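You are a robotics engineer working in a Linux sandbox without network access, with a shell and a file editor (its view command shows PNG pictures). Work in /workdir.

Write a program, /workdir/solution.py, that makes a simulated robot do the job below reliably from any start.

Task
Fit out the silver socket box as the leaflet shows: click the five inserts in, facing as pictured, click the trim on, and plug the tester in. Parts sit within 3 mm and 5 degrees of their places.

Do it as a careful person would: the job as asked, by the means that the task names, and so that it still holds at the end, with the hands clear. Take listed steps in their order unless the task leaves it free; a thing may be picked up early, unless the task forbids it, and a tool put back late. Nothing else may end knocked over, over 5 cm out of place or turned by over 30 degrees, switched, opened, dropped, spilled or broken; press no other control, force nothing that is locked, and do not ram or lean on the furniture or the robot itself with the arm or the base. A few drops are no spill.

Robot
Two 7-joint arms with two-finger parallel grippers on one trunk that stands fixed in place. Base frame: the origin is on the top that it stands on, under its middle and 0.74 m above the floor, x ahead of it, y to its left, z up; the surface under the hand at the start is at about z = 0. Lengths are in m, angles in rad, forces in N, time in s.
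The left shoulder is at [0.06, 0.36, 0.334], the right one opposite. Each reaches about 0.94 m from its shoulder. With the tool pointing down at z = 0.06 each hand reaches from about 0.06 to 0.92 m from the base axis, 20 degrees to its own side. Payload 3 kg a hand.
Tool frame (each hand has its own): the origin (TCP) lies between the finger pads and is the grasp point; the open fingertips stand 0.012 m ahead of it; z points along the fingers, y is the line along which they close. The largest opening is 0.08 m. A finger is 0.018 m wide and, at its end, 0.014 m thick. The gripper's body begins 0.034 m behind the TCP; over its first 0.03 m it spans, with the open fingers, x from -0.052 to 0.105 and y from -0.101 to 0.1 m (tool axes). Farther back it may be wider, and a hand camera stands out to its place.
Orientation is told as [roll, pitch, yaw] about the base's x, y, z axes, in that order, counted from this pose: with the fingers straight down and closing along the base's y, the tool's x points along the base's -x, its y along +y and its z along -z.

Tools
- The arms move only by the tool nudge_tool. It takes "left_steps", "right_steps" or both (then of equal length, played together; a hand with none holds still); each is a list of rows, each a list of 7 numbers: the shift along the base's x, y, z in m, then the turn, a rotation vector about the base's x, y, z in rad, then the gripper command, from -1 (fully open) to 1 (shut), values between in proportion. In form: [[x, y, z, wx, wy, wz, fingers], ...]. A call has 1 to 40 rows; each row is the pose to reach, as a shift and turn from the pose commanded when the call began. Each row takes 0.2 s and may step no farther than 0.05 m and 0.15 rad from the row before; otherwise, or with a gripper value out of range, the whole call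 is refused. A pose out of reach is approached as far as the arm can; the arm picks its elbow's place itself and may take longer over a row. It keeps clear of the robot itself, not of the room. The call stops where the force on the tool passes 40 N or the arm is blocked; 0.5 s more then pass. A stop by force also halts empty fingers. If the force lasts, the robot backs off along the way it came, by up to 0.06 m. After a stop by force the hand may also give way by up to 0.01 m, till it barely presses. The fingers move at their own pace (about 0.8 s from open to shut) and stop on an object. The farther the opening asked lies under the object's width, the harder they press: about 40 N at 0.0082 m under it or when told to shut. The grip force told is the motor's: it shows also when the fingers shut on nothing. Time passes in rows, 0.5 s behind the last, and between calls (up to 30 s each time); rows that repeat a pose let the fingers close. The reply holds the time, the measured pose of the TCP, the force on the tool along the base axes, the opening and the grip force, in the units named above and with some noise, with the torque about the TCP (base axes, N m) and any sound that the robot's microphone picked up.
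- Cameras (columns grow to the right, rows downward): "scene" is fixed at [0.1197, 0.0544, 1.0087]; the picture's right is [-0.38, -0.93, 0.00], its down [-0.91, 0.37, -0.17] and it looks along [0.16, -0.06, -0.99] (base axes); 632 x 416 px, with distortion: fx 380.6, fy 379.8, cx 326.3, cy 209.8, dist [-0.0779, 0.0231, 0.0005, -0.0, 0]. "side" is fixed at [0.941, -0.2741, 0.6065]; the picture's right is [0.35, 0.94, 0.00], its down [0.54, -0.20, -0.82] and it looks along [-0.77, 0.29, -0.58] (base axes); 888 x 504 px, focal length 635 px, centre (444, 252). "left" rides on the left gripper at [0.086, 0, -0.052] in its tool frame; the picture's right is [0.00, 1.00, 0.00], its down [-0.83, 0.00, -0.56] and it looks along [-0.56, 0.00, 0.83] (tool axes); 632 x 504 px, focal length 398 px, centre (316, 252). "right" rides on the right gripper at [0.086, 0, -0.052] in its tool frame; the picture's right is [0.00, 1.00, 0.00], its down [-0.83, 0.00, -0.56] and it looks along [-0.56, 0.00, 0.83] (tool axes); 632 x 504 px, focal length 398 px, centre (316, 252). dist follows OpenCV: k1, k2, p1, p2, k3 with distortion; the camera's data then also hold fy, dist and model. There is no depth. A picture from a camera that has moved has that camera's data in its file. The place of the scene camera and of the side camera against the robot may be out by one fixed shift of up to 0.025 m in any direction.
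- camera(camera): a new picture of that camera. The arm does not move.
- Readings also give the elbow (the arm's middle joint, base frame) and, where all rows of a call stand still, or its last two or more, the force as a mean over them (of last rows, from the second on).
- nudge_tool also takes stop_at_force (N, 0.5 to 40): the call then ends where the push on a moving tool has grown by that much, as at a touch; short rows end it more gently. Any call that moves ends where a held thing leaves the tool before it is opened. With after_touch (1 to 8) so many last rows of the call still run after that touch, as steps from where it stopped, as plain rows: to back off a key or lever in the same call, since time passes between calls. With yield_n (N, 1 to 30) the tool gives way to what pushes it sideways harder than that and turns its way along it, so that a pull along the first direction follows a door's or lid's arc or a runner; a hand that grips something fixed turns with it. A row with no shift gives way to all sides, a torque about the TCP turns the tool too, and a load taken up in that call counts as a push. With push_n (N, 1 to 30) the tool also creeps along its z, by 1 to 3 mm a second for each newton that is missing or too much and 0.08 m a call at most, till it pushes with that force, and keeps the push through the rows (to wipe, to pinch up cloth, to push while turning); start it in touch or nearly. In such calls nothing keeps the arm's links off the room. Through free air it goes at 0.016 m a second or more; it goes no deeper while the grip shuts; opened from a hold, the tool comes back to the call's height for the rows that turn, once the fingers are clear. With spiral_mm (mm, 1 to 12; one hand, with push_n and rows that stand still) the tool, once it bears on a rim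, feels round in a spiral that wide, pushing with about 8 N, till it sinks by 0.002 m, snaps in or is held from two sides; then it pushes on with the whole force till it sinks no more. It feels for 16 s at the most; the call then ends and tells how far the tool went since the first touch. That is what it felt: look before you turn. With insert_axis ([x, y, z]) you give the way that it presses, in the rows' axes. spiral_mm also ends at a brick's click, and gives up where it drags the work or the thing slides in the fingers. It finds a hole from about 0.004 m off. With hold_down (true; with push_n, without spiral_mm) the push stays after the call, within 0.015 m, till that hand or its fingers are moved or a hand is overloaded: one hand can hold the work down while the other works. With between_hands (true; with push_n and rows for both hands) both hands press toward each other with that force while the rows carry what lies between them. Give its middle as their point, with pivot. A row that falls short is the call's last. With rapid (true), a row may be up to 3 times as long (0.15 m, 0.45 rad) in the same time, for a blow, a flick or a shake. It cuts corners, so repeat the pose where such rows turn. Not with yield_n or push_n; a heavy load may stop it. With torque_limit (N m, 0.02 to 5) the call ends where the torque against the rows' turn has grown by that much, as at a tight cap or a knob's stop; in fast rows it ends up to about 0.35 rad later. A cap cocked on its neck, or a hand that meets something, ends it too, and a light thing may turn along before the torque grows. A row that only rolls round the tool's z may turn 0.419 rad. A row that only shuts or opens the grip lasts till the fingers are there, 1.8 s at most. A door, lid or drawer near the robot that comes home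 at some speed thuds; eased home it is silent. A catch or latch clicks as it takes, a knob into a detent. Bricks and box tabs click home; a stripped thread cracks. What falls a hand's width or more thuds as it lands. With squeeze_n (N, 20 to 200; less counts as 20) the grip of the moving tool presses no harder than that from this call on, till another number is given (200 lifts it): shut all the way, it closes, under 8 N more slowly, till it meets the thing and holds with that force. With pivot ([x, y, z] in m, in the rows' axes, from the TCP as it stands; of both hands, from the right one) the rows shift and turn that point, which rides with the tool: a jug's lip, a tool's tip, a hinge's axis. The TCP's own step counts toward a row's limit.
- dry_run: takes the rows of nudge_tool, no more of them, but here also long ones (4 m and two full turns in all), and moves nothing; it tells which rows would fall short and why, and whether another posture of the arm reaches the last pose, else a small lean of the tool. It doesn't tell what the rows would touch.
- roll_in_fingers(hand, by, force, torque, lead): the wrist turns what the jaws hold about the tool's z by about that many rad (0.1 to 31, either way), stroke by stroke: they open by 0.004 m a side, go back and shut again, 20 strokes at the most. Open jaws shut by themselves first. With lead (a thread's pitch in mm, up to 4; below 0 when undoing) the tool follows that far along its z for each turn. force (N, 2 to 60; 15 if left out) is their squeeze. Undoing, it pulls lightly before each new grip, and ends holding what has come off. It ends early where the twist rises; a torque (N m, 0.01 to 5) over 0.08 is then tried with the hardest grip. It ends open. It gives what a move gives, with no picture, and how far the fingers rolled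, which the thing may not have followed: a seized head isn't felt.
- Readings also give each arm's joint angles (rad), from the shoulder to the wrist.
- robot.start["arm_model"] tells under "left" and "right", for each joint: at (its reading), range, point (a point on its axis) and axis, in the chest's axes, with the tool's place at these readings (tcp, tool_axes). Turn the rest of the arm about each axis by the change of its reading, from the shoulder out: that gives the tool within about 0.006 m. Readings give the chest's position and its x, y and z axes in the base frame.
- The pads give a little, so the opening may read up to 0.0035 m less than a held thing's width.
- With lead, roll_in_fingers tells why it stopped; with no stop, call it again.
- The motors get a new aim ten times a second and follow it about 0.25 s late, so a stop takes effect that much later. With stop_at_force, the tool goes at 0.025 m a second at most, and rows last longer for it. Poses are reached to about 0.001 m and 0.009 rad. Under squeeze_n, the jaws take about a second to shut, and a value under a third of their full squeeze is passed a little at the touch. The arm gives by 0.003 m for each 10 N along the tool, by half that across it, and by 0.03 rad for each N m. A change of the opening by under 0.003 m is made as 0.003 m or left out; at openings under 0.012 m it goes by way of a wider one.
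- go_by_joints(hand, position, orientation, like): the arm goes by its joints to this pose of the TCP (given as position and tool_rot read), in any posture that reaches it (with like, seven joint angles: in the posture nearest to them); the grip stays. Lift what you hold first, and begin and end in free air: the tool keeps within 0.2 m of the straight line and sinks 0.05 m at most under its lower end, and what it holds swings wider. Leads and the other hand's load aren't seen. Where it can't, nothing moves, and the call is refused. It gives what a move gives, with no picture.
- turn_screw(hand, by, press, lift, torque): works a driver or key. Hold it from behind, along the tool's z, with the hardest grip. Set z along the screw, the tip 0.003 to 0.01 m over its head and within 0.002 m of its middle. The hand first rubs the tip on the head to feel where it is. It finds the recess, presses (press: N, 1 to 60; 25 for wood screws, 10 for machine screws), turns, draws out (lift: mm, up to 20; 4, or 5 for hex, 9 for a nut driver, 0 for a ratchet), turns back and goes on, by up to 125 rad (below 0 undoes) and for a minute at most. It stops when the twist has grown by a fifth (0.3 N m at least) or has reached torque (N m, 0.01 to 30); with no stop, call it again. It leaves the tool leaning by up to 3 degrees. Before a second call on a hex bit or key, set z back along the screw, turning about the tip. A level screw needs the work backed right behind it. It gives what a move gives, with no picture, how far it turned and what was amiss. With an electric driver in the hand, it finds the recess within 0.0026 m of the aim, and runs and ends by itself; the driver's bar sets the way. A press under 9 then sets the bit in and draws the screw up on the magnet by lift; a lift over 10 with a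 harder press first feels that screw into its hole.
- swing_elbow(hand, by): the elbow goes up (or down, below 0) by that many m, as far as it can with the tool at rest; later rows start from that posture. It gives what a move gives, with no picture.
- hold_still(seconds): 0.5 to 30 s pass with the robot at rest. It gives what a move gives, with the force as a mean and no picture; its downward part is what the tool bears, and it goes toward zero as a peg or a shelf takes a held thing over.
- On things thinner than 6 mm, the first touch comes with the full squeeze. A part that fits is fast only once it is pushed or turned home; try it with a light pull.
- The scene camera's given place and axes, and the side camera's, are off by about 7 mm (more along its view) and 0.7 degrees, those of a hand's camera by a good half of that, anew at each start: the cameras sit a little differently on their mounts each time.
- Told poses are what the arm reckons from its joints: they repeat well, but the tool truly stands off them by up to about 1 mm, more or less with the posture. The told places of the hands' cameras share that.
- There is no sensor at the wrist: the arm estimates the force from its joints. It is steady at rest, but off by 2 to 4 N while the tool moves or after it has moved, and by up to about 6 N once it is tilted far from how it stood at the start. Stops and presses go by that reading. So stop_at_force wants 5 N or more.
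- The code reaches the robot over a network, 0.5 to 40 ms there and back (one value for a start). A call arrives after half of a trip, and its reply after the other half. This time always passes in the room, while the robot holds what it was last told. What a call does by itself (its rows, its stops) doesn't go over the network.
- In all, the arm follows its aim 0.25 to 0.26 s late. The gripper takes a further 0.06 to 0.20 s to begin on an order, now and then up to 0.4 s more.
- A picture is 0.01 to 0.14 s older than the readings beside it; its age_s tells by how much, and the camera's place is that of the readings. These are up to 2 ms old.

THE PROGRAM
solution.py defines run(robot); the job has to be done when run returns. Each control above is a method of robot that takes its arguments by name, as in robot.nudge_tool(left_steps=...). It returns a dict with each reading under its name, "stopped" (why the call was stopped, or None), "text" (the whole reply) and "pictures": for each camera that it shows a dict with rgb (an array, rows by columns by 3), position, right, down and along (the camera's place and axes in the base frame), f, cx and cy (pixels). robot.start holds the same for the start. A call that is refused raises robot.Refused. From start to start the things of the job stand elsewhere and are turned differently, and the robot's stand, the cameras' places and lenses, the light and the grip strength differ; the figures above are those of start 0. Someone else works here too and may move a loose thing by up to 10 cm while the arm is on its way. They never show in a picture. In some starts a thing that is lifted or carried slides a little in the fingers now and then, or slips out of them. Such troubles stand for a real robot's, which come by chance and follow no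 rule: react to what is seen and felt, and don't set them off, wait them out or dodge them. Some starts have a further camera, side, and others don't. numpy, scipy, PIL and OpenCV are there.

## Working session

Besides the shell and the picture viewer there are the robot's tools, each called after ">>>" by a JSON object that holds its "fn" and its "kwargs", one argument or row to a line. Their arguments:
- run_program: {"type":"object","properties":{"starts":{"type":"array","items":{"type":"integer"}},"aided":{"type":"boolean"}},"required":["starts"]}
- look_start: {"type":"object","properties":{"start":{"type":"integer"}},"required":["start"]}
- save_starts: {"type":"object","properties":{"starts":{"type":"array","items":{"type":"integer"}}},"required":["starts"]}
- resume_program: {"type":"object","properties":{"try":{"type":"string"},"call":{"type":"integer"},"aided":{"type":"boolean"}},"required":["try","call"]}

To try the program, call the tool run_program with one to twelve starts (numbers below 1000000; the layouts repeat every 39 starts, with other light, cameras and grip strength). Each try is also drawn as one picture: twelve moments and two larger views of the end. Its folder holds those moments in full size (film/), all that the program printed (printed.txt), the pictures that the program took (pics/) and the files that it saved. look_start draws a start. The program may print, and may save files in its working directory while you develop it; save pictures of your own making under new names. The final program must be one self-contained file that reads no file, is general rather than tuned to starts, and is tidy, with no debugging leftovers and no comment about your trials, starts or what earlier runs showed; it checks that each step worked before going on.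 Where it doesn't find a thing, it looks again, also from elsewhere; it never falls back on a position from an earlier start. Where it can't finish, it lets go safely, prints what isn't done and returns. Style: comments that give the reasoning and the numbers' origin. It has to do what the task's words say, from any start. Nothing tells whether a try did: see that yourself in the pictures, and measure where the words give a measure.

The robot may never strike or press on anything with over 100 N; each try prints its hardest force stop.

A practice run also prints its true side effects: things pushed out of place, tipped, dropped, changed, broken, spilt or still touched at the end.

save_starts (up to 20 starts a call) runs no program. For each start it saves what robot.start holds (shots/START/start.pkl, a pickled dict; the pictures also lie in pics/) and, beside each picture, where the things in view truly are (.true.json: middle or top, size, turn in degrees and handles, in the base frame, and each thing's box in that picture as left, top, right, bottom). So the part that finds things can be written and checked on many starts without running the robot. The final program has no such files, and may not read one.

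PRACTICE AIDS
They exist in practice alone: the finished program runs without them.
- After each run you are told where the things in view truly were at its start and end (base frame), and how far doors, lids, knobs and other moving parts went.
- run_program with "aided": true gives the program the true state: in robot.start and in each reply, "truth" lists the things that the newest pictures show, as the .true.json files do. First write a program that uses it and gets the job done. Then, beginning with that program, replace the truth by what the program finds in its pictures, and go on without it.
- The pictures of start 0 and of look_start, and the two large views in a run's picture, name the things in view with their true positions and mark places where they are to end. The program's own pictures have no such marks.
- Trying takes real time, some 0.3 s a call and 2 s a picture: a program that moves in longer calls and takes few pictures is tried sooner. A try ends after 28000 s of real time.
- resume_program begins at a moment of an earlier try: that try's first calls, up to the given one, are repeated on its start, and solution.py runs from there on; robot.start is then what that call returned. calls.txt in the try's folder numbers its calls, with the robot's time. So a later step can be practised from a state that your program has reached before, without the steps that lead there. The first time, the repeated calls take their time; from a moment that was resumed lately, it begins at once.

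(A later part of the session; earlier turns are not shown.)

```bash
cd /workdir && cat dev/parts/c_vision.py
```

```text
# ------------------------------------------------------------------------------------- sight

Fit = namedtuple("Fit", "score pose")
NOTHING = Fit(0.0, None)
# How far a fit may leave its first guess: shifts, then turns.
LEVEL = np.array([0.02, 0.02, 0.4 * MM, 0.2 * DEG, 0.2 * DEG, 0.5])
RESTING = np.array([0.02, 0.02, 0.05 * MM, 0.05 * DEG, 0.05 * DEG, 0.5])
LOOSE = np.array([0.02, 0.02, 0.01, 0.2, 0.2, 0.5])
FIXED = np.array([MM, MM, 0.5 * MM, 0.002, 0.002, 0.004])
SLIDING = np.array([5 * MM, MM, 5 * MM, 0.001, 0.0005, 0.001])    # these two along the tool's axes
SWINGING = np.array([5 * MM, MM, 5 * MM, 0.001, 0.2, 0.001])


def ramp(value, zero, one):
    return np.clip((value - zero) / (one - zero), 0, 1)


def best_of(fits):
    return max(fits, key=lambda fit: fit.score, default=NOTHING)


def told_pose(picture):
    axes = np.array([picture["right"], picture["down"], picture["along"]]).T
    return pose_at(picture["position"], turn(turn_vector(axes)))


class Camera:
    """A hand camera: its told pose on the tool, its error on its mount, its colour for the bench."""

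    def __init__(self, on_tool):
        self.on_tool, self.mount, self.grey = on_tool, np.eye(4), None


class View:
    """One picture of a hand camera, with its colours given as shares of the bench's."""

    def __init__(self, picture, camera, gap):
        rgb = picture["rgb"].astype(np.float32)
        if camera.grey is None:
            camera.grey = np.median(rgb.reshape(-1, 3), axis=0)
        self.camera, self.rgb, self.f = camera, rgb / camera.grey, picture["f"]
        # The told centre counts from the corner of the first pixel, an array from its middle.
        self.centre = np.array([picture["cx"], picture["cy"]]) - 0.5
        self.size = np.array(rgb.shape[1::-1])
        self.told = told_pose(picture)
        self.tool = self.told @ inverse(camera.on_tool)
        self.fingers = [(self.tool @ pose_at(sign * gap / 2 * Y, np.diag([sign, sign, 1])),
                         np.multiply(low, MM), np.multiply(high, MM)) for sign in (1, -1)
                        for low, high in (((-10.5, -1, -8), (10.5, 16, 13.5)),
                                          ((-12, 5, -45), (12, 27, -6)))]
        self.likeness = self._likeness(cv2.GaussianBlur(self.rgb, (0, 0), 1))

    @staticmethod
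    def _likeness(rgb):
        """For each colour, how well each pixel agrees with it (0 to 1)."""
        hue, saturation, value = cv2.split(cv2.cvtColor(rgb, cv2.COLOR_RGB2HSV))
        maps = {name: ramp(np.abs((hue - middle + 180) % 360 - 180), 1.5 * width, width)
                * ramp(saturation, full - 0.18, full) * ramp(saturation * value, 0.06, 0.14)
                for name, (middle, width, full) in HUES.items()}
        maps["wood"] *= ramp(saturation, 0.68, 0.55)
        maps["light"] = ramp(value, 0.9, 1.25) * ramp(saturation, 0.4, 0.25)
        maps["dark"] = ramp(value, 0.85, 0.6) * ramp(saturation * value, 0.3, 0.18)
        maps["metal"] = np.zeros_like(value)
        return np.array([maps[name] for name in COLOURS], np.float32)

    @property
    def pose(self):
        return self.told @ self.camera.mount

    @property
    def eye(self):
        return self.pose[:3, 3]

    def project(self, points):
        local = (points - self.eye) @ self.pose[:3, :3]
        return self.centre + self.f * local[..., :2] / np.maximum(local[..., 2:], MM)

    def shows(self, points, cuboids=()):
        pixels = self.project(points)
        inside = ((pixels > 4) & (pixels < self.size - 5)).all(-1)
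        return inside & ~Solids([*self.fingers, *cuboids]).hide(points, self.eye)

    @staticmethod
    def sample(image, pixels):
        flat = np.clip(pixels, -9, 9999).astype(np.float32).reshape(len(pixels), -1, 2)
        values = cv2.remap(image, flat, None, cv2.INTER_LINEAR, borderMode=cv2.BORDER_REPLICATE)
        return values.reshape(pixels.shape[:-1] + image.shape[2:])


def edges_of(shape, pose, eye):
    """The edge samples that face the eye, in the base frame; "other" points across the edge."""
    own_eye = transform(inverse(pose), eye[None])[0]
    edges = shape.edges.copy()
    sight = unit(own_eye - edges["point"])
    first, second = (edges["face"] * sight).sum(1), (edges["other"] * sight).sum(1)
    outline = edges["kind"] == OUTLINE
    across = unit(np.cross(edges["along"], sight))
    outward = edges["other"] + outline[:, None] * edges["face"]
    edges["other"] = across * np.sign((across * outward).sum(1, keepdims=True))
    edges["point"] += edges["radius"][:, None] * edges["other"]
    edges = edges[np.where(outline, first * second < 0, first > 0.15)]
    edges = edges[~Solids(shape.placed(np.eye(4), -1.3 * MM)).hide(edges["point"], own_eye)]
    edges["point"] = transform(pose, edges["point"])
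    for key in ("along", "other"):
        edges[key] = edges[key] @ pose[:3, :3].T
    return edges


def patches_of(shape, pose, eye):
    """The colour samples that face the eye, and the share of area that each stands for."""
    own_eye = transform(inverse(pose), eye[None])[0]
    weight = (shape.patches["face"] * unit(own_eye - shape.patches["point"])).sum(1)
    keep = weight > 0.15
    keep[keep] = ~Solids(shape.placed(np.eye(4), -0.3 * MM)).hide(shape.patches["point"][keep],
                                                                  own_eye)
    patches = shape.patches[keep]
    patches["point"] = transform(pose, patches["point"])
    return patches, weight[keep]


Match = namedtuple("Match", "edges gradient miss trust")


def match(view, shape, pose, others, reach):
    """Look across each expected edge, up to reach pixels, for the edge in the picture.

    Gives for each sample the pixels that it moves per metre, how many pixels away the picture's
    edge lies, and how clear that is (0 to 1)."""
    edges = edges_of(shape, pose, view.eye)
    edges = edges[view.shows(edges["point"], others)]
    if not len(edges):
        return Match(edges, np.zeros((0, 3)), np.zeros(0), np.zeros(0))
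    pixels = view.project(edges["point"])
    flow = (view.project(edges["point"][:, None] + 1e-5 * np.eye(3)) - pixels[:, None]) / 1e-5
    along = unit((edges["along"][..., None] * flow).sum(1))
    across = along[:, ::-1] * [1, -1]
    across *= np.sign(((edges["other"][..., None] * flow).sum(1) * across).sum(1, keepdims=True))
    steps = np.arange(-np.ceil(reach) - 3, np.ceil(reach) + 3.1, 0.5)
    strips = (pixels[:, None, None] + steps[:, None, None] * across[:, None, None]
              + np.arange(-1.5, 2)[:, None] * along[:, None, None])
    profile = cv2.GaussianBlur(view.sample(view.rgb, strips).mean(2), (11, 1), 1.4)
    slopes = np.gradient(profile, 0.5, axis=1)
    drop = -(slopes * MIXES[edges["colour"]][:, None]).sum(2)
    response = np.where((edges["kind"] == STROKE)[:, None], np.gradient(drop, 0.5, axis=1),
                        np.where((edges["colour"] == METAL)[:, None],
                                 np.sqrt((slopes ** 2).mean(2)), drop))
    before, here, after = response[:, 4:-6], response[:, 5:-5], response[:, 6:-4]
    steps = steps[5:-5]
    peaks = np.where((here >= before) & (here > after), np.maximum(here, 0), 0)
    pick = np.arange(len(edges)), (peaks * np.exp(-1.5 * (steps / reach) ** 2)).argmax(1)
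    bend = np.minimum(before[pick] - 2 * here[pick] + after[pick], -1e-9)
    miss = steps[pick[1]] + np.clip(0.25 * (before[pick] - after[pick]) / bend, -0.5, 0.5)
    # The cameras' grain makes slopes of up to about 0.01 a pixel.
    return Match(edges, (flow * across[:, None]).sum(2), miss, ramp(peaks[pick], 0.01, 0.035))


def equations(found, centre, reach):
    """Weighted rows that tie a small shift, and turn about the centre, to the edges' misses."""
    weight = np.sqrt(found.trust) / (1 + (found.miss / (0.5 * reach)) ** 2)
    rows = np.c_[found.gradient, np.cross(found.edges["point"] - centre, found.gradient)]
    return rows * weight[:, None], found.miss * weight


def reaches(view, pose, doubt):
    """Ever shorter search widths, in pixels, for a pose that may be out by doubt."""
    first = doubt * view.f / np.linalg.norm(pose[:3, 3] - view.eye)
    return np.r_[np.geomspace(max(first, 3), 2, 5), 2]


def refine(views, shape, guess, others=(), slack=LEVEL, axes=np.eye(3), doubt=3 * MM):
    """Gauss-Newton fit of the pose to the edges; slack is given along the axes."""
    pose, prior = guess, np.kron(np.eye(2), axes.T) / slack[:, None]
    for widths in zip(*[reaches(view, guess, doubt) for view in views]):
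        parts = [equations(match(view, shape, pose, others, reach), pose[:3, 3], reach)
                 for view, reach in zip(views, widths)]
        rows, wanted = map(np.concatenate, zip((prior, prior @ offset(pose, guess)), *parts))
        pose = stepped(pose, np.linalg.solve(rows.T @ rows, rows.T @ wanted))
    return Fit(agreement(views, shape, pose, others), pose)


def colour_agreement(views, shape, pose, others):
    """How well the colours agree (0 to 1), and the largest share of the thing that a view shows."""
    total = count = share = 0.0
    for view in views:
        patches, weight = patches_of(shape, pose, view.eye)
        shown = weight * view.shows(patches["point"], others)
        columns, rows = np.clip(view.project(patches["point"]).round(), 0, view.size - 1).T
        total += shown @ view.likeness[patches["colour"], rows.astype(int), columns.astype(int)]
        count += shown.sum()
        share = max(share, shown.sum() / max(weight.sum(), 1e-9))
    return total / max(count, 1e-9), share


def agreement(views, shape, pose, others=(), error=0.6 * MM):
    """How well outline, details and colours agree with the pictures (0 to 1)."""
    hits, detail = [], []
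    for view in views:
        # Shape and pose are allowed the error, and the picture's edges about a pixel.
        tolerance = np.hypot(0.9, error * view.f / np.linalg.norm(pose[:3, 3] - view.eye))
        found = match(view, shape, pose, others, 2 * tolerance)
        hits.append(found.trust * np.exp(-0.5 * (found.miss / tolerance) ** 2))
        detail.append(found.edges["detail"])
    hits, detail = np.concatenate(hits), np.concatenate(detail)
    colours, share = colour_agreement(views, shape, pose, others)
    weight = 1.0 + detail
    return hits @ weight / (weight.sum() + 2) * np.sqrt(colours) * ramp(share, 0.1, 0.4)


def turns_with(ups, step, span=360):
    """Axes for a thing that has one of the ups on top, for every heading."""
    tips = [Rotation.align_vectors([Z], [up])[0].as_matrix() for up in ups]
    return [turn(yaw * DEG * Z) @ tip for tip in tips for yaw in np.arange(0, span, step)]


def search(view, shape, turns, place, radius, cell, others=(), floor=0.0):
    """Slide the shape, in each of the turns, over a plan view about the place; best first."""
    poses = [shape.resting(place, axes, floor) for axes in turns]
    level = transform(poses[0], shape.corners())[:, 2].max()
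    if view.eye[2] < level + 0.04:
        return []       # from so low there is no plan view
    slide = int(radius / cell)
    spread = int((np.linalg.norm(shape.corners(), axis=1).max() + 0.035) / cell)
    span = np.arange(-slide - spread, slide + spread + 1) * cell
    points = grid(place[0] + span, place[1] + span, [level])
    pixels = view.project(points).reshape(len(span), len(span), 2)
    shown = view.shows(points, others).reshape(len(span), len(span))
    plan = view.sample(cv2.GaussianBlur(view.rgb, (0, 0), 0.8), pixels)
    # Sixteen maps a colour for its edges by direction, and one for the colour itself. What is
    # hidden speaks neither for nor against a pose.
    maps = np.zeros((len(COLOURS), 17) + shown.shape, np.float32)
    for colour in {*shape.edges["colour"], *shape.patches["colour"]}:
        slopes = np.array(np.gradient(plan @ MIXES[colour]))
        steepness = np.hypot(*slopes) + 1e-6
        for k in range(16):
            drop = -(np.cos(k * np.pi / 8) * slopes[0] + np.sin(k * np.pi / 8) * slopes[1])
            drop = np.abs(drop) if colour == METAL else drop
            maps[colour, k] = cv2.blur(ramp(drop, 0.02, 0.07) * (drop / steepness) ** 4, (2, 2))
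        maps[colour, 16] = view.sample(view.likeness[colour], pixels)
    maps[..., ~shown] = 0.3
    windows = np.lib.stride_tricks.sliding_window_view(maps, (2 * slide + 1,) * 2, axis=(2, 3))
    eye = view.eye

    def on_plan(points):
        return eye[:2] + (points - eye)[:, :2] * (level - eye[2]) / (points - eye)[:, 2:]

    def cells(points):
        found = np.round((on_plan(points) - place[:2]) / cell).astype(int)
        return tuple(np.clip(found + spread, 0, 2 * spread).T)

    fits = []
    for pose in poses:
        edges, (patches, weight) = edges_of(shape, pose, eye), patches_of(shape, pose, eye)
        if not len(edges) or not len(patches):
            continue
        at = on_plan(edges["point"])
        across = (on_plan(edges["point"] + 1e-4 * edges["along"]) - at)[:, ::-1] * [1, -1]
        outward = on_plan(edges["point"] + 1e-4 * edges["other"]) - at
        across *= np.sign((across * outward).sum(1, keepdims=True))
        way = np.round(np.arctan2(across[:, 1], across[:, 0]) * 8 / np.pi).astype(int) % 16
        total = windows[(edges["colour"], way, *cells(edges["point"]))].mean(0)
        total = total + np.tensordot((weight / weight.sum()).astype(np.float32),
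                                     windows[(patches["colour"], 16, *cells(patches["point"]))], 1)
        best = np.array(np.unravel_index(total.argmax(), total.shape))
        fits.append(Fit(total.max() / 2, shifted(pose, np.r_[(best - slide) * cell, 0])))
    return sorted(fits, key=lambda fit: -fit.score)


def distinct(fits, count):
    kept = []
    for fit in fits:
        if not any(near(fit.pose, other.pose, 0.01, 22 * DEG) for other in kept):
            kept.append(fit)
            if len(kept) == count:
                break
    return kept


def spots(view, colour, others, least, level):
    """Places on the bench where a part-sized area has more of the colour than its surroundings."""
    xs, ys = np.arange(-0.08, 0.75, 4 * MM), np.arange(-0.72, 0.72, 4 * MM)
    points = grid(xs, ys, [level]).reshape(len(xs), len(ys), 3)
    pixels = view.project(points)
    plan = view.sample(view.likeness[COLOURS.index(colour)], pixels)
    if colour == "light":
        # Under a lamp the bench is as light as a white part is elsewhere, but over a wider area.
        light = view.sample(cv2.blur(view.rgb, (3, 3)), pixels).min(2) + 0.01
        bench = np.maximum(cv2.morphologyEx(light, cv2.MORPH_OPEN, np.ones((19, 19))), 0.6)
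        plan = ramp(light / bench, 1.15, 1.6)
    plan[plan > 0] *= view.shows(points[plan > 0], others)
    plan = cv2.blur(plan, (9, 9)) - 0.6 * cv2.blur(plan, (25, 25))
    places = []
    while plan.max() > least and len(places) < 3:
        i, j = np.unravel_index(plan.argmax(), plan.shape)
        places.append(points[i, j])
        plan[max(i - 10, 0):i + 11, max(j - 10, 0):j + 11] = 0
    return places


def settle_facing(views, shape, fit, others, slack):
    """The outlines are nearly the same after quarter turns: let marks and pins decide."""
    upright = np.eye(3)[np.abs(fit.pose[2, :3]).argmax()]
    axis = upright if shape is SHAPES["tester"] else Z
    return best_of([fit] + [refine(views, shape, fit.pose @ pose_at(axes=turn(k * DEG * axis)),
                                   others, slack) for k in (90, 180, 270)])


def find_resting(view, shape, place, others, ups, floor=0.0):
    fits = search(view, shape, turns_with(ups, 10), place, 0.03, 1.5 * MM, others, floor)
    fit = best_of(refine([view], shape, f.pose, others) for f in distinct(fits, 3))
    return settle_facing([view], shape, fit, others, LEVEL) if fit.score > 0.3 else fit


def find_tumbled(view, shape, place, others, floor=0.0):
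    """For a thing that leans on something: any of 60 evenly spread own directions may be up."""
    heights, angles = np.linspace(-1, 1, 60), np.arange(60) * np.pi * (3 - np.sqrt(5))
    ups = np.c_[np.sqrt(1 - heights ** 2)[:, None] * np.c_[np.cos(angles), np.sin(angles)], heights]
    turns = turns_with([*shape.ups, *ups], 15)
    fits = search(view, shape, turns, place, 0.027, 1.8 * MM, others, floor)
    fits = [refine([view], shape, f.pose, others, LOOSE, doubt=5 * MM) for f in distinct(fits, 16)]
    if not fits:
        return NOTHING
    fit = refine([view], shape, best_of(fits).pose, others, LOOSE)
    return settle_facing([view], shape, fit, others, LOOSE)


def find_long(views, shape, turns, others=(), floor=0.0):
    """Search the whole work area for the box or the trim."""
    return best_of(refine([view], shape, fit.pose, others, doubt=6 * MM) for view in views
                   for fit in search(view, shape, turns, (0.33, 0), 0.33, 3 * MM, others, floor)[:3])


def find_leaflet(views):
    """The pose of the middle of the leaflet's foot, by where its print shows as dark blots."""
    blots = []
    for view in views:
        grey = np.log(view.rgb.mean(2) + 0.05)
        paper = cv2.morphologyEx(cv2.blur(grey, (3, 3)), cv2.MORPH_CLOSE, np.ones((35, 35)))
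        ink = ramp(paper - grey, 0.25, 0.6).astype(np.float32)
        blots.append(cv2.GaussianBlur(ink, (0, 0), 5) - cv2.GaussianBlur(ink, (0, 0), 16))

    def best(trials):
        points = INK @ (turn(trials[:, 2:] * Z) @ FACING).swapaxes(1, 2)
        points = (points + trials[:, None] * [1, 1, 0]).swapaxes(0, 1)
        total = count = 0
        for view, blot in zip(views, blots):
            shown = np.array([view.shows(row) for row in points])
            total = total + (view.sample(blot, view.project(points)) * shown).sum(0)
            count = count + shown.sum(0)
        score = total / (count + 10)
        return score.max(), trials[score.argmax()]

    _, trial = best(grid(np.arange(0.38, 0.68, 0.01), np.arange(-0.4, 0.44, 0.01),
                         np.arange(-20, 21, 4) * DEG))
    for step in (3 * MM, MM):
        score, trial = best(trial + grid(*[np.arange(-4, 5)] * 3) * [step, step, 4 * step])
    return Fit(score, pose_at([*trial[:2], 0], turn(trial[2] * Z) @ FACING))


def find_about(view, shape, guess, others=(), slack=LEVEL):
    """Fit a thing whose turn is known, and its place to within 2 cm."""
    floor = transform(guess, shape.corners())[:, 2].min()
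    fits = search(view, shape, [guess[:3, :3]], guess[:3, 3], 0.02, 1.5 * MM, others, floor)
    return refine([view], shape, fits[0].pose if fits else guess, others, slack)


def refit(view, shape, pose, others):
    """Fit a thing anew where it was; it is taken to lie level unless it clearly leans."""
    fit = refine([view], shape, pose, others, LOOSE)
    if shape is not SHAPES["trim"] and shape is not SHAPES["stand"]:
        turned = settle_facing([view], shape, fit, others, LOOSE)
        fit = turned if turned.score > fit.score + 0.03 else fit
    up = fit.pose[:3, :3] @ np.round(fit.pose[2, :3])
    if abs(up[2] - 1) > 1 - np.cos(3 * DEG):
        return fit
    level = pose_at(fit.pose[:3, 3], turn(np.cross(up, Z)) @ fit.pose[:3, :3])
    flat = refine([view], shape, level, others, np.r_[LOOSE[:3], LEVEL[3:]])
    # Distance shows worst. If a known floor is near, the thing is slid onto it along the sight.
    sight = flat.pose[:3, 3] - view.eye
    for floor in (0, REST_TOP) if shape is SHAPES["trim"] else (0,):
        drop = floor - transform(flat.pose, shape.corners())[:, 2].min()
        if abs(drop) < 5 * MM and unit(sight)[2] < -0.3:
            flat = refine([view], shape, shifted(flat.pose, sight * drop / sight[2]), others, RESTING)
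    return flat if flat.score > fit.score - 0.06 else fit


def find_held(view, shape, hold, may_swing):
    """Fit a part between the pads, where it can slide along them and swing about their axis.

    One picture shows a swing poorly, so the part is taken to sit as it did unless a slide fits
    better, and to have swung only if that fits better still."""
    def rated(pose):
        return Fit(agreement([view], shape, pose, error=0.25 * MM), pose)

    def fit_from(pose, slack, doubt):
        return rated(refine([view], shape, pose, (), slack, view.tool[:3, :3], doubt).pose)

    def best(swings, slack):
        slides = 5 * MM * np.arange(-1, 2)
        trials = grid(slides, slides + 3 * MM, swings) if kept.score < 0.6 else ()
        guesses = [view.tool @ pose_at((x, 0, z), turn(swing * Y)) @ inverse(hold)
                   for x, z, swing in [(0, 0, 0), *trials]]
        fit = best_of([fit_from(kept.pose, slack, MM)]
                      + [fit_from(guess, slack, 3 * MM) for guess in guesses])
        return best_of([fit, fit_from(fit.pose, slack, MM)])

    shape = shape.on_any_ground()
    kept = rated(view.tool @ inverse(hold))
    fits = [kept, best([0], SLIDING),
            best((-0.3, -0.1, 0.1, 0.3), SWINGING) if may_swing else NOTHING]
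    return fits[np.argmax([fit.score for fit in fits] - np.array([0, 0.02, 0.07]))]


def find(name, view, others, thorough):
    """Search a picture for a loose thing lying as usual or, if thorough, in any way."""
    shape, solids, fits = SHAPES[name], Solids(others), []
    if name == "trim":
        for floor in (0, 0.025, 0.04, 0.055) if thorough else (REST_TOP,):
            fit = find_long([view], shape, turns_with([Z], 2, 180), others, floor)
            fits += [refit(view, shape, fit.pose, others)] if fit.score else []
    elif not thorough or name == "stand":
        fits = [find_resting(view, shape, place, others, shape.ups[:1])
                for place in spots(view, shape.colour, others, 0.35, 0.03)]
    else:
        for (colour, least), floor in itertools.product(
                {"dark": 0.35, shape.colour: 0.08}.items(), (0, BOX_TOP)):
            fits += [find_tumbled(view, shape, place, others, floor)
                     for place in spots(view, colour, others, least, floor + 0.03)
                     if not floor or solids.distance(place) < 0.045]
    return best_of(fit for fit in fits if fit.score and solids.distance(
        transform(fit.pose, shape.patches["point"])).mean() > 2 * MM)


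def confirm(views, shape, pose, others):
    """Fit a doubtful find to close views from two sides; it scores as in the worse of them."""
    floor = max(transform(pose, shape.corners())[:, 2].min(), 0)
    guesses = [pose] + [refit(view, shape, pose, others).pose for view in views]
    if len(shape.ups) > 1:
        guesses += [find_tumbled(view, shape, pose[:3, 3], others, floor).pose for view in views]
    fit = best_of(refine(views, shape, guess, others, LOOSE) for guess in guesses
                  if views and guess is not None)
    scores = [agreement([view], shape, fit.pose, others) for view in views
              if colour_agreement([view], shape, fit.pose, others)[1] > 0.4]
    return Fit(min(scores, default=0), fit.pose)


def calibrate(views, box):
    """Fit the box's pose and the camera's error on its mount to views from several sides.

    The mount's error turns with the hand while the box stays, which tells the two apart."""
    camera, shape, guess = views[0].camera, SHAPES["box"], box
    # A hand camera is out by about 4 mm and 0.4 degrees; the box is screwed flat to the bench.
    prior = np.diag(1 / np.r_[0.02, 0.02, 0.02 * MM, 0.02 * DEG, 0.02 * DEG, 0.1,
                              [4 * MM] * 3, [0.4 * DEG] * 3])
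    seen = [find_about(view, shape, box, slack=LOOSE).pose for view in views]
    for reach in (3, 4, 3, 2, 2):
        parts = [(prior, prior @ np.r_[offset(box, guess), offset(camera.mount, np.eye(4))])]
        for view, pose in zip(views, seen):
            found = match(view, shape, pose, (), reach)
            rows, wanted = equations(found, pose[:3, 3], reach)
            own = equations(found, view.eye, reach)[0] @ np.kron(np.eye(2), view.told[:3, :3])
            parts.append((np.c_[rows, -own], wanted + rows @ offset(box, pose)))
        rows, wanted = map(np.concatenate, zip(*parts))
        step = np.linalg.solve(rows.T @ rows, rows.T @ wanted)
        box, camera.mount = stepped(box, step[:6]), stepped(camera.mount, step[6:])
        seen = [box] * len(views)
    return Fit(agreement(views, shape, box), box)
```

```bash
cd /workdir && cat dev/parts/d_arm.py; cat dev/debug.py
```

```text
# -------------------------------------------------------------------------------------- arms

def balls(points, radius):
    points = np.reshape(points, (-1, 3))
    return np.c_[points, np.full(len(points), radius)]


# The gripper's body (0.2 m across, from 0.034 m behind the TCP) and its camera, as spheres.
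PALM = np.vstack([
    balls(grid([-8, 8], np.linspace(-90, 90, 11), [-48]), 15),
    balls(grid([0], np.linspace(-76, 76, 7), [-70, -92]), 30),
    balls(grid([50, 74, 96], [-12, 12], [-52, -78]), 19)]) * MM


def finger_balls(gap):
    """Fingers are 18 mm wide, end 12 mm past the TCP 14 mm thick, and flare toward the palm."""
    one = np.vstack([balls(grid([-5.5, 0, 5.5], [3.5, 10.5], [8.5, 2, -4.5]), 4),
                     balls(grid([-5, 5], [13], [-13]), 6.5),
                     balls(grid([-5, 5], [19], [-23, -31]), 7)]) * MM
    one[:, 1] += gap / 2
    return np.vstack([one, one * [1, -1, 1, 1]])


def hand_balls(gap):
    return np.vstack([PALM, finger_balls(gap)])


def clearance(solids, poses, spheres):
    """Least distance to the solids of spheres that ride on each of the poses."""
    return (solids.distance(transform(poses, spheres[:, :3])) - spheres[:, 3]).min(-1)


class Arm:
    """Kinematics and bulk of one arm. Methods take stacks of postures (n x 7)."""

    def __init__(self, model, chest):
        self.zero = np.array(model["at"])
        self.low, self.high = np.array(model["range"]).T
        self.points = transform(chest, np.array(model["point"]))
        self.axes = unit(np.array(model["axis"]) @ chest[:3, :3].T)
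        self.tool = chest @ pose_at(model["tcp"],
                                    turn(turn_vector(np.array(model["tool_axes"]).T)))
        self.twists = np.zeros((7, 4, 4))
        self.twists[:, :3, :3] = np.cross(np.eye(3), self.axes[:, None])
        self.twists[:, :3, 3] = np.cross(self.points, self.axes)
        self.shoulder = shoulder = self.points[1]
        upper, elbow, wrist, flange = self.points[[2, 3, 4, 6]]
        # The links of this kind of arm are tubes of about 0.06 m radius; the forearm runs out
        # into a thinner bar 0.08 m to one side of the wrist, mirrored between the two arms.
        forearm = self.axes[4] * np.sign(self.axes[4] @ (wrist - elbow))
        back, aside = -self.tool[:3, 2], -np.sign(shoulder[1]) * self.axes[5]
        parts = [
            (0, 0.065, [shoulder + s * self.axes[1] for s in (-0.065, 0, 0.065)]),
            (0, 0.065, [shoulder - 0.07 * Z]),
            (0, 0.048, [shoulder - s * Z for s in (0.13, 0.17, 0.21, 0.25)]),
            (1, 0.065, [shoulder + s * (upper - shoulder) for s in (0.3, 0.5, 0.7, 0.9)]),
            (2, 0.062, [elbow + s * self.axes[3] for s in (-0.055, 0, 0.055)]),
            (4, 0.06, [wrist - s * forearm for s in (0.32, 0.26, 0.2)]),
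            (4, 0.036, [wrist - s * forearm + 0.075 * aside for s in (0.16, 0.11, 0.06)]),
            (4, 0.05, [wrist + s * aside for s in (0, 0.04, 0.08)]),
            (5, 0.048, [flange + s * back for s in (0.03, 0.07, 0.11, 0.15)])]
        self.link = np.array([link for link, _, points in parts for _ in points])
        self.spheres = np.vstack([balls(points, radius) for _, radius, points in parts])

    def frames(self, q):
        angle = (q - self.zero)[..., None, None]
        frames = (np.eye(4) + np.sin(angle) * self.twists
                  + (1 - np.cos(angle)) * (self.twists @ self.twists))
        for j in range(1, 7):
            frames[..., j, :, :] = frames[..., j - 1, :, :] @ frames[..., j, :, :]
        return frames

    def pose(self, q):
        return self.frames(q)[..., 6, :, :] @ self.tool

    def centres(self, q):
        frames = self.frames(q)[..., self.link, :, :]
        return transform(frames, self.spheres[:, None, :3])[..., 0, :]

    def room(self, q):
        """The angle left to the nearest joint stop."""
        return np.minimum(q - self.low, self.high - q).min(-1)

    def _linearise(self, q, goals):
        frames = self.frames(q)
        tool = frames[:, 6] @ self.tool
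        axes = (frames[..., :3, :3] @ self.axes[..., None])[..., 0]
        levers = tool[:, None, :3, 3] - transform(frames, self.points[:, None])[..., 0, :]
        columns = np.concatenate([np.cross(axes, levers), axes], -1)
        jacobian = columns.swapaxes(1, 2)
        error = np.c_[goals[:, :3, 3] - tool[:, :3, 3],
                      turn_vector(goals[:, :3, :3] @ tool[:, :3, :3].swapaxes(1, 2))]
        return jacobian, columns @ np.linalg.inv(jacobian @ columns + 1e-4 * np.eye(6)), error

    def solve(self, seeds, goals):
        """Postures for the goals, eased off the joint stops, and which of them get there."""
        q = seeds.copy()
        for round_ in range(36):
            jacobian, solver, error = self._linearise(q, goals)
            ease = (np.clip(q, self.low + 0.3, self.high - 0.3) - q)[..., None] * (round_ < 30)
            step = (ease + solver @ (error[..., None] - jacobian @ ease))[..., 0]
            step /= np.maximum(1, np.abs(step).max(1, keepdims=True) / 0.4)
            q = np.clip(q + step, self.low, self.high)
        return q, np.abs(error).max(1) < MM

    def follow(self, q, paths):
        """Postures along tool paths (n x k poses), and which paths can be followed.

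        Like nudge_tool, it moves the joints by as little as it can."""
        postures, good = [], np.ones(len(q), bool)
        for goals in paths.swapaxes(0, 1):
            before = q
            for _ in range(2):
                _, solver, error = self._linearise(q, goals)
                q = q + np.clip((solver @ error[..., None])[..., 0], -0.5, 0.5)
            good &= (np.abs(error).max(1) < 0.03) & (np.abs(q - before).max(1) < 0.45)
            good &= self.room(q) > 0
            postures.append(q)
        return np.stack(postures, 1), good


def looking(target, distance, yaw=0.0, slant=0.0):
    """The tool pose whose camera looks at the target, slant away from straight down."""
    axes = turn(yaw * Z) @ turn((np.arccos(CAMERA_ALONG[2]) - slant) * Y) @ DOWN
    return pose_at(target - axes @ (CAMERA_AT + distance * CAMERA_ALONG), axes)




# ---- DEBUG ONLY
import time as _time, traceback as _tb, pickle as _pk
np.set_printoptions(precision=1,suppress=True,linewidth=220)
_LOG=open('log.txt','w');_S={'n':0,'truth':{}}
def _log(*a): print(*a,file=_LOG,flush=True)
def _p(T): return None if T is None else np.r_[T[:3,3]*1000,Rotation.from_matrix(T[:3,:3]).as_euler('xyz')/DEG]
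def _o(a,b): return offset(a,b)*np.repeat([1000,1/DEG],3)
class _Spy:
    def __init__(s,r): s.r=r;s.start=r.start;s.Refused=r.Refused
    def __getattr__(s,k):
        def f(**kw):
            try: r=getattr(s.r,k)(**kw)
            except s.r.Refused as e: _log('   REFUSED',k,e,kw.get('like'),_S['f'].body.joints(kw.get('hand','left')).tolist());raise
            _S['n']+=1
            h=kw.get('hand') or kw.get('camera') or ('left' if 'left_steps' in kw else 'right')
            if k in('camera','dry_run'): _log('  #%d'%_S['n'],k,h)
            else: _log('  #%d t%.0f'%(_S['n'],r['t']),k[:5],h[0],np.array(r[h+'_position'])*1000,np.array(r[h+'_tool_rot'])/DEG,'F',np.array(r[h+'_wrist_force']),'gap %.1f'%(r[h+'_finger_gap']*1000),r['stopped'] or '',('HEARD '+r['heard']) if 'heard' in r else '', ('dq %.2f'%np.abs(np.array(kw['like'])-r[h+'_joint angles']).max()) if 'like' in kw else '')
            for t in r.get('truth',[]):
                old=_S['truth'].get(t['name']);new=(*t['centre'],t['yaw'],t['tilt'])
                if old!=new: _log('       true',t['name'],new)
                _S['truth'][t['name']]=new
            return r
        return f
def _wrap(owner,name,show):
    old=getattr(owner,name) if owner else globals()[name]
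    def f(*a,**k):
        t=_time.process_time();r=old(*a,**k);_log(name,show(r,*a),'(%.1fs)'%(_time.process_time()-t));return r
    setattr(owner,name,f) if owner else globals().__setitem__(name,f)
_nm=lambda sh:[k for k,v in SHAPES.items() if v is sh][0]
_wrap(None,'find',lambda r,n,v,o,th,*a:f'{n} {th} {r.score:.2f} {_p(r.pose)}')
_wrap(None,'refit',lambda r,v,sh,p,o:f'{_nm(sh)} {r.score:.2f} {_p(r.pose)} d{_o(p,r.pose)}')
_wrap(None,'find_held',lambda r,v,sh,h,m:f'{_nm(sh)} {r.score:.2f} d{_o(inverse(h),inverse(v.tool)@r.pose)}')
_wrap(None,'confirm',lambda r,v,sh,p,o:f'{_nm(sh)} {len(v)} {r.score:.2f} {_p(r.pose)}')
_wrap(None,'find_leaflet',lambda r,v:f'{r.score:.2f} {_p(r.pose)}')
_wrap(None,'calibrate',lambda r,v,b:f'{len(v)} {r.score:.2f} {_p(r.pose)} mount {_p(v[0].camera.mount)}')
_wrap(Planner,'next_move',lambda r,s,n,*a:f'{n} '+('NONE' if r is None else f'{r.hand} take {_p(s.bench.poses[getattr(r,"name",n)]@r.grip.hold)} goal {_p(r.goal.pose)} slack {r.goal.slack} open {r.grip.opening:.3f}'))
_wrap(Fitter,'aimed',lambda r,s,n,g,*a:f'{_o(g.pose,r.pose)}')
_pic=Body.picture
def _picture(s,h):
    v=_pic(s,h);_S.setdefault('views',[]).append((_S['n'],h,v.tool,s.gap(h),v.camera.mount,v.camera.grey,dict(_S['f'].bench.poses),_S['f'].bench.leaflet,_S['f'].bench.rest,list(_S['f'].fitted),{k:s.joints(k) for k in HANDS}));return v
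Body.picture=_picture
_init=Fitter.__init__
def _i(s,r): _init(s,r);_S['f']=s
Fitter.__init__=_i
_ti=Trouble.__init__
def _t(s,*a): _ti(s,*a);_log('TROUBLE',*a)
Trouble.__init__=_t
_fit=Fitter.fit
def _f(s,n): _log('=====',n);return _fit(s,n)
Fitter.fit=_f
_run=run
def run(robot):
    try: _run(_Spy(robot))
    except Exception: _log(_tb.format_exc());raise
    finally: _pk.dump(_S.get('views'),open('views.pkl','wb'))
```

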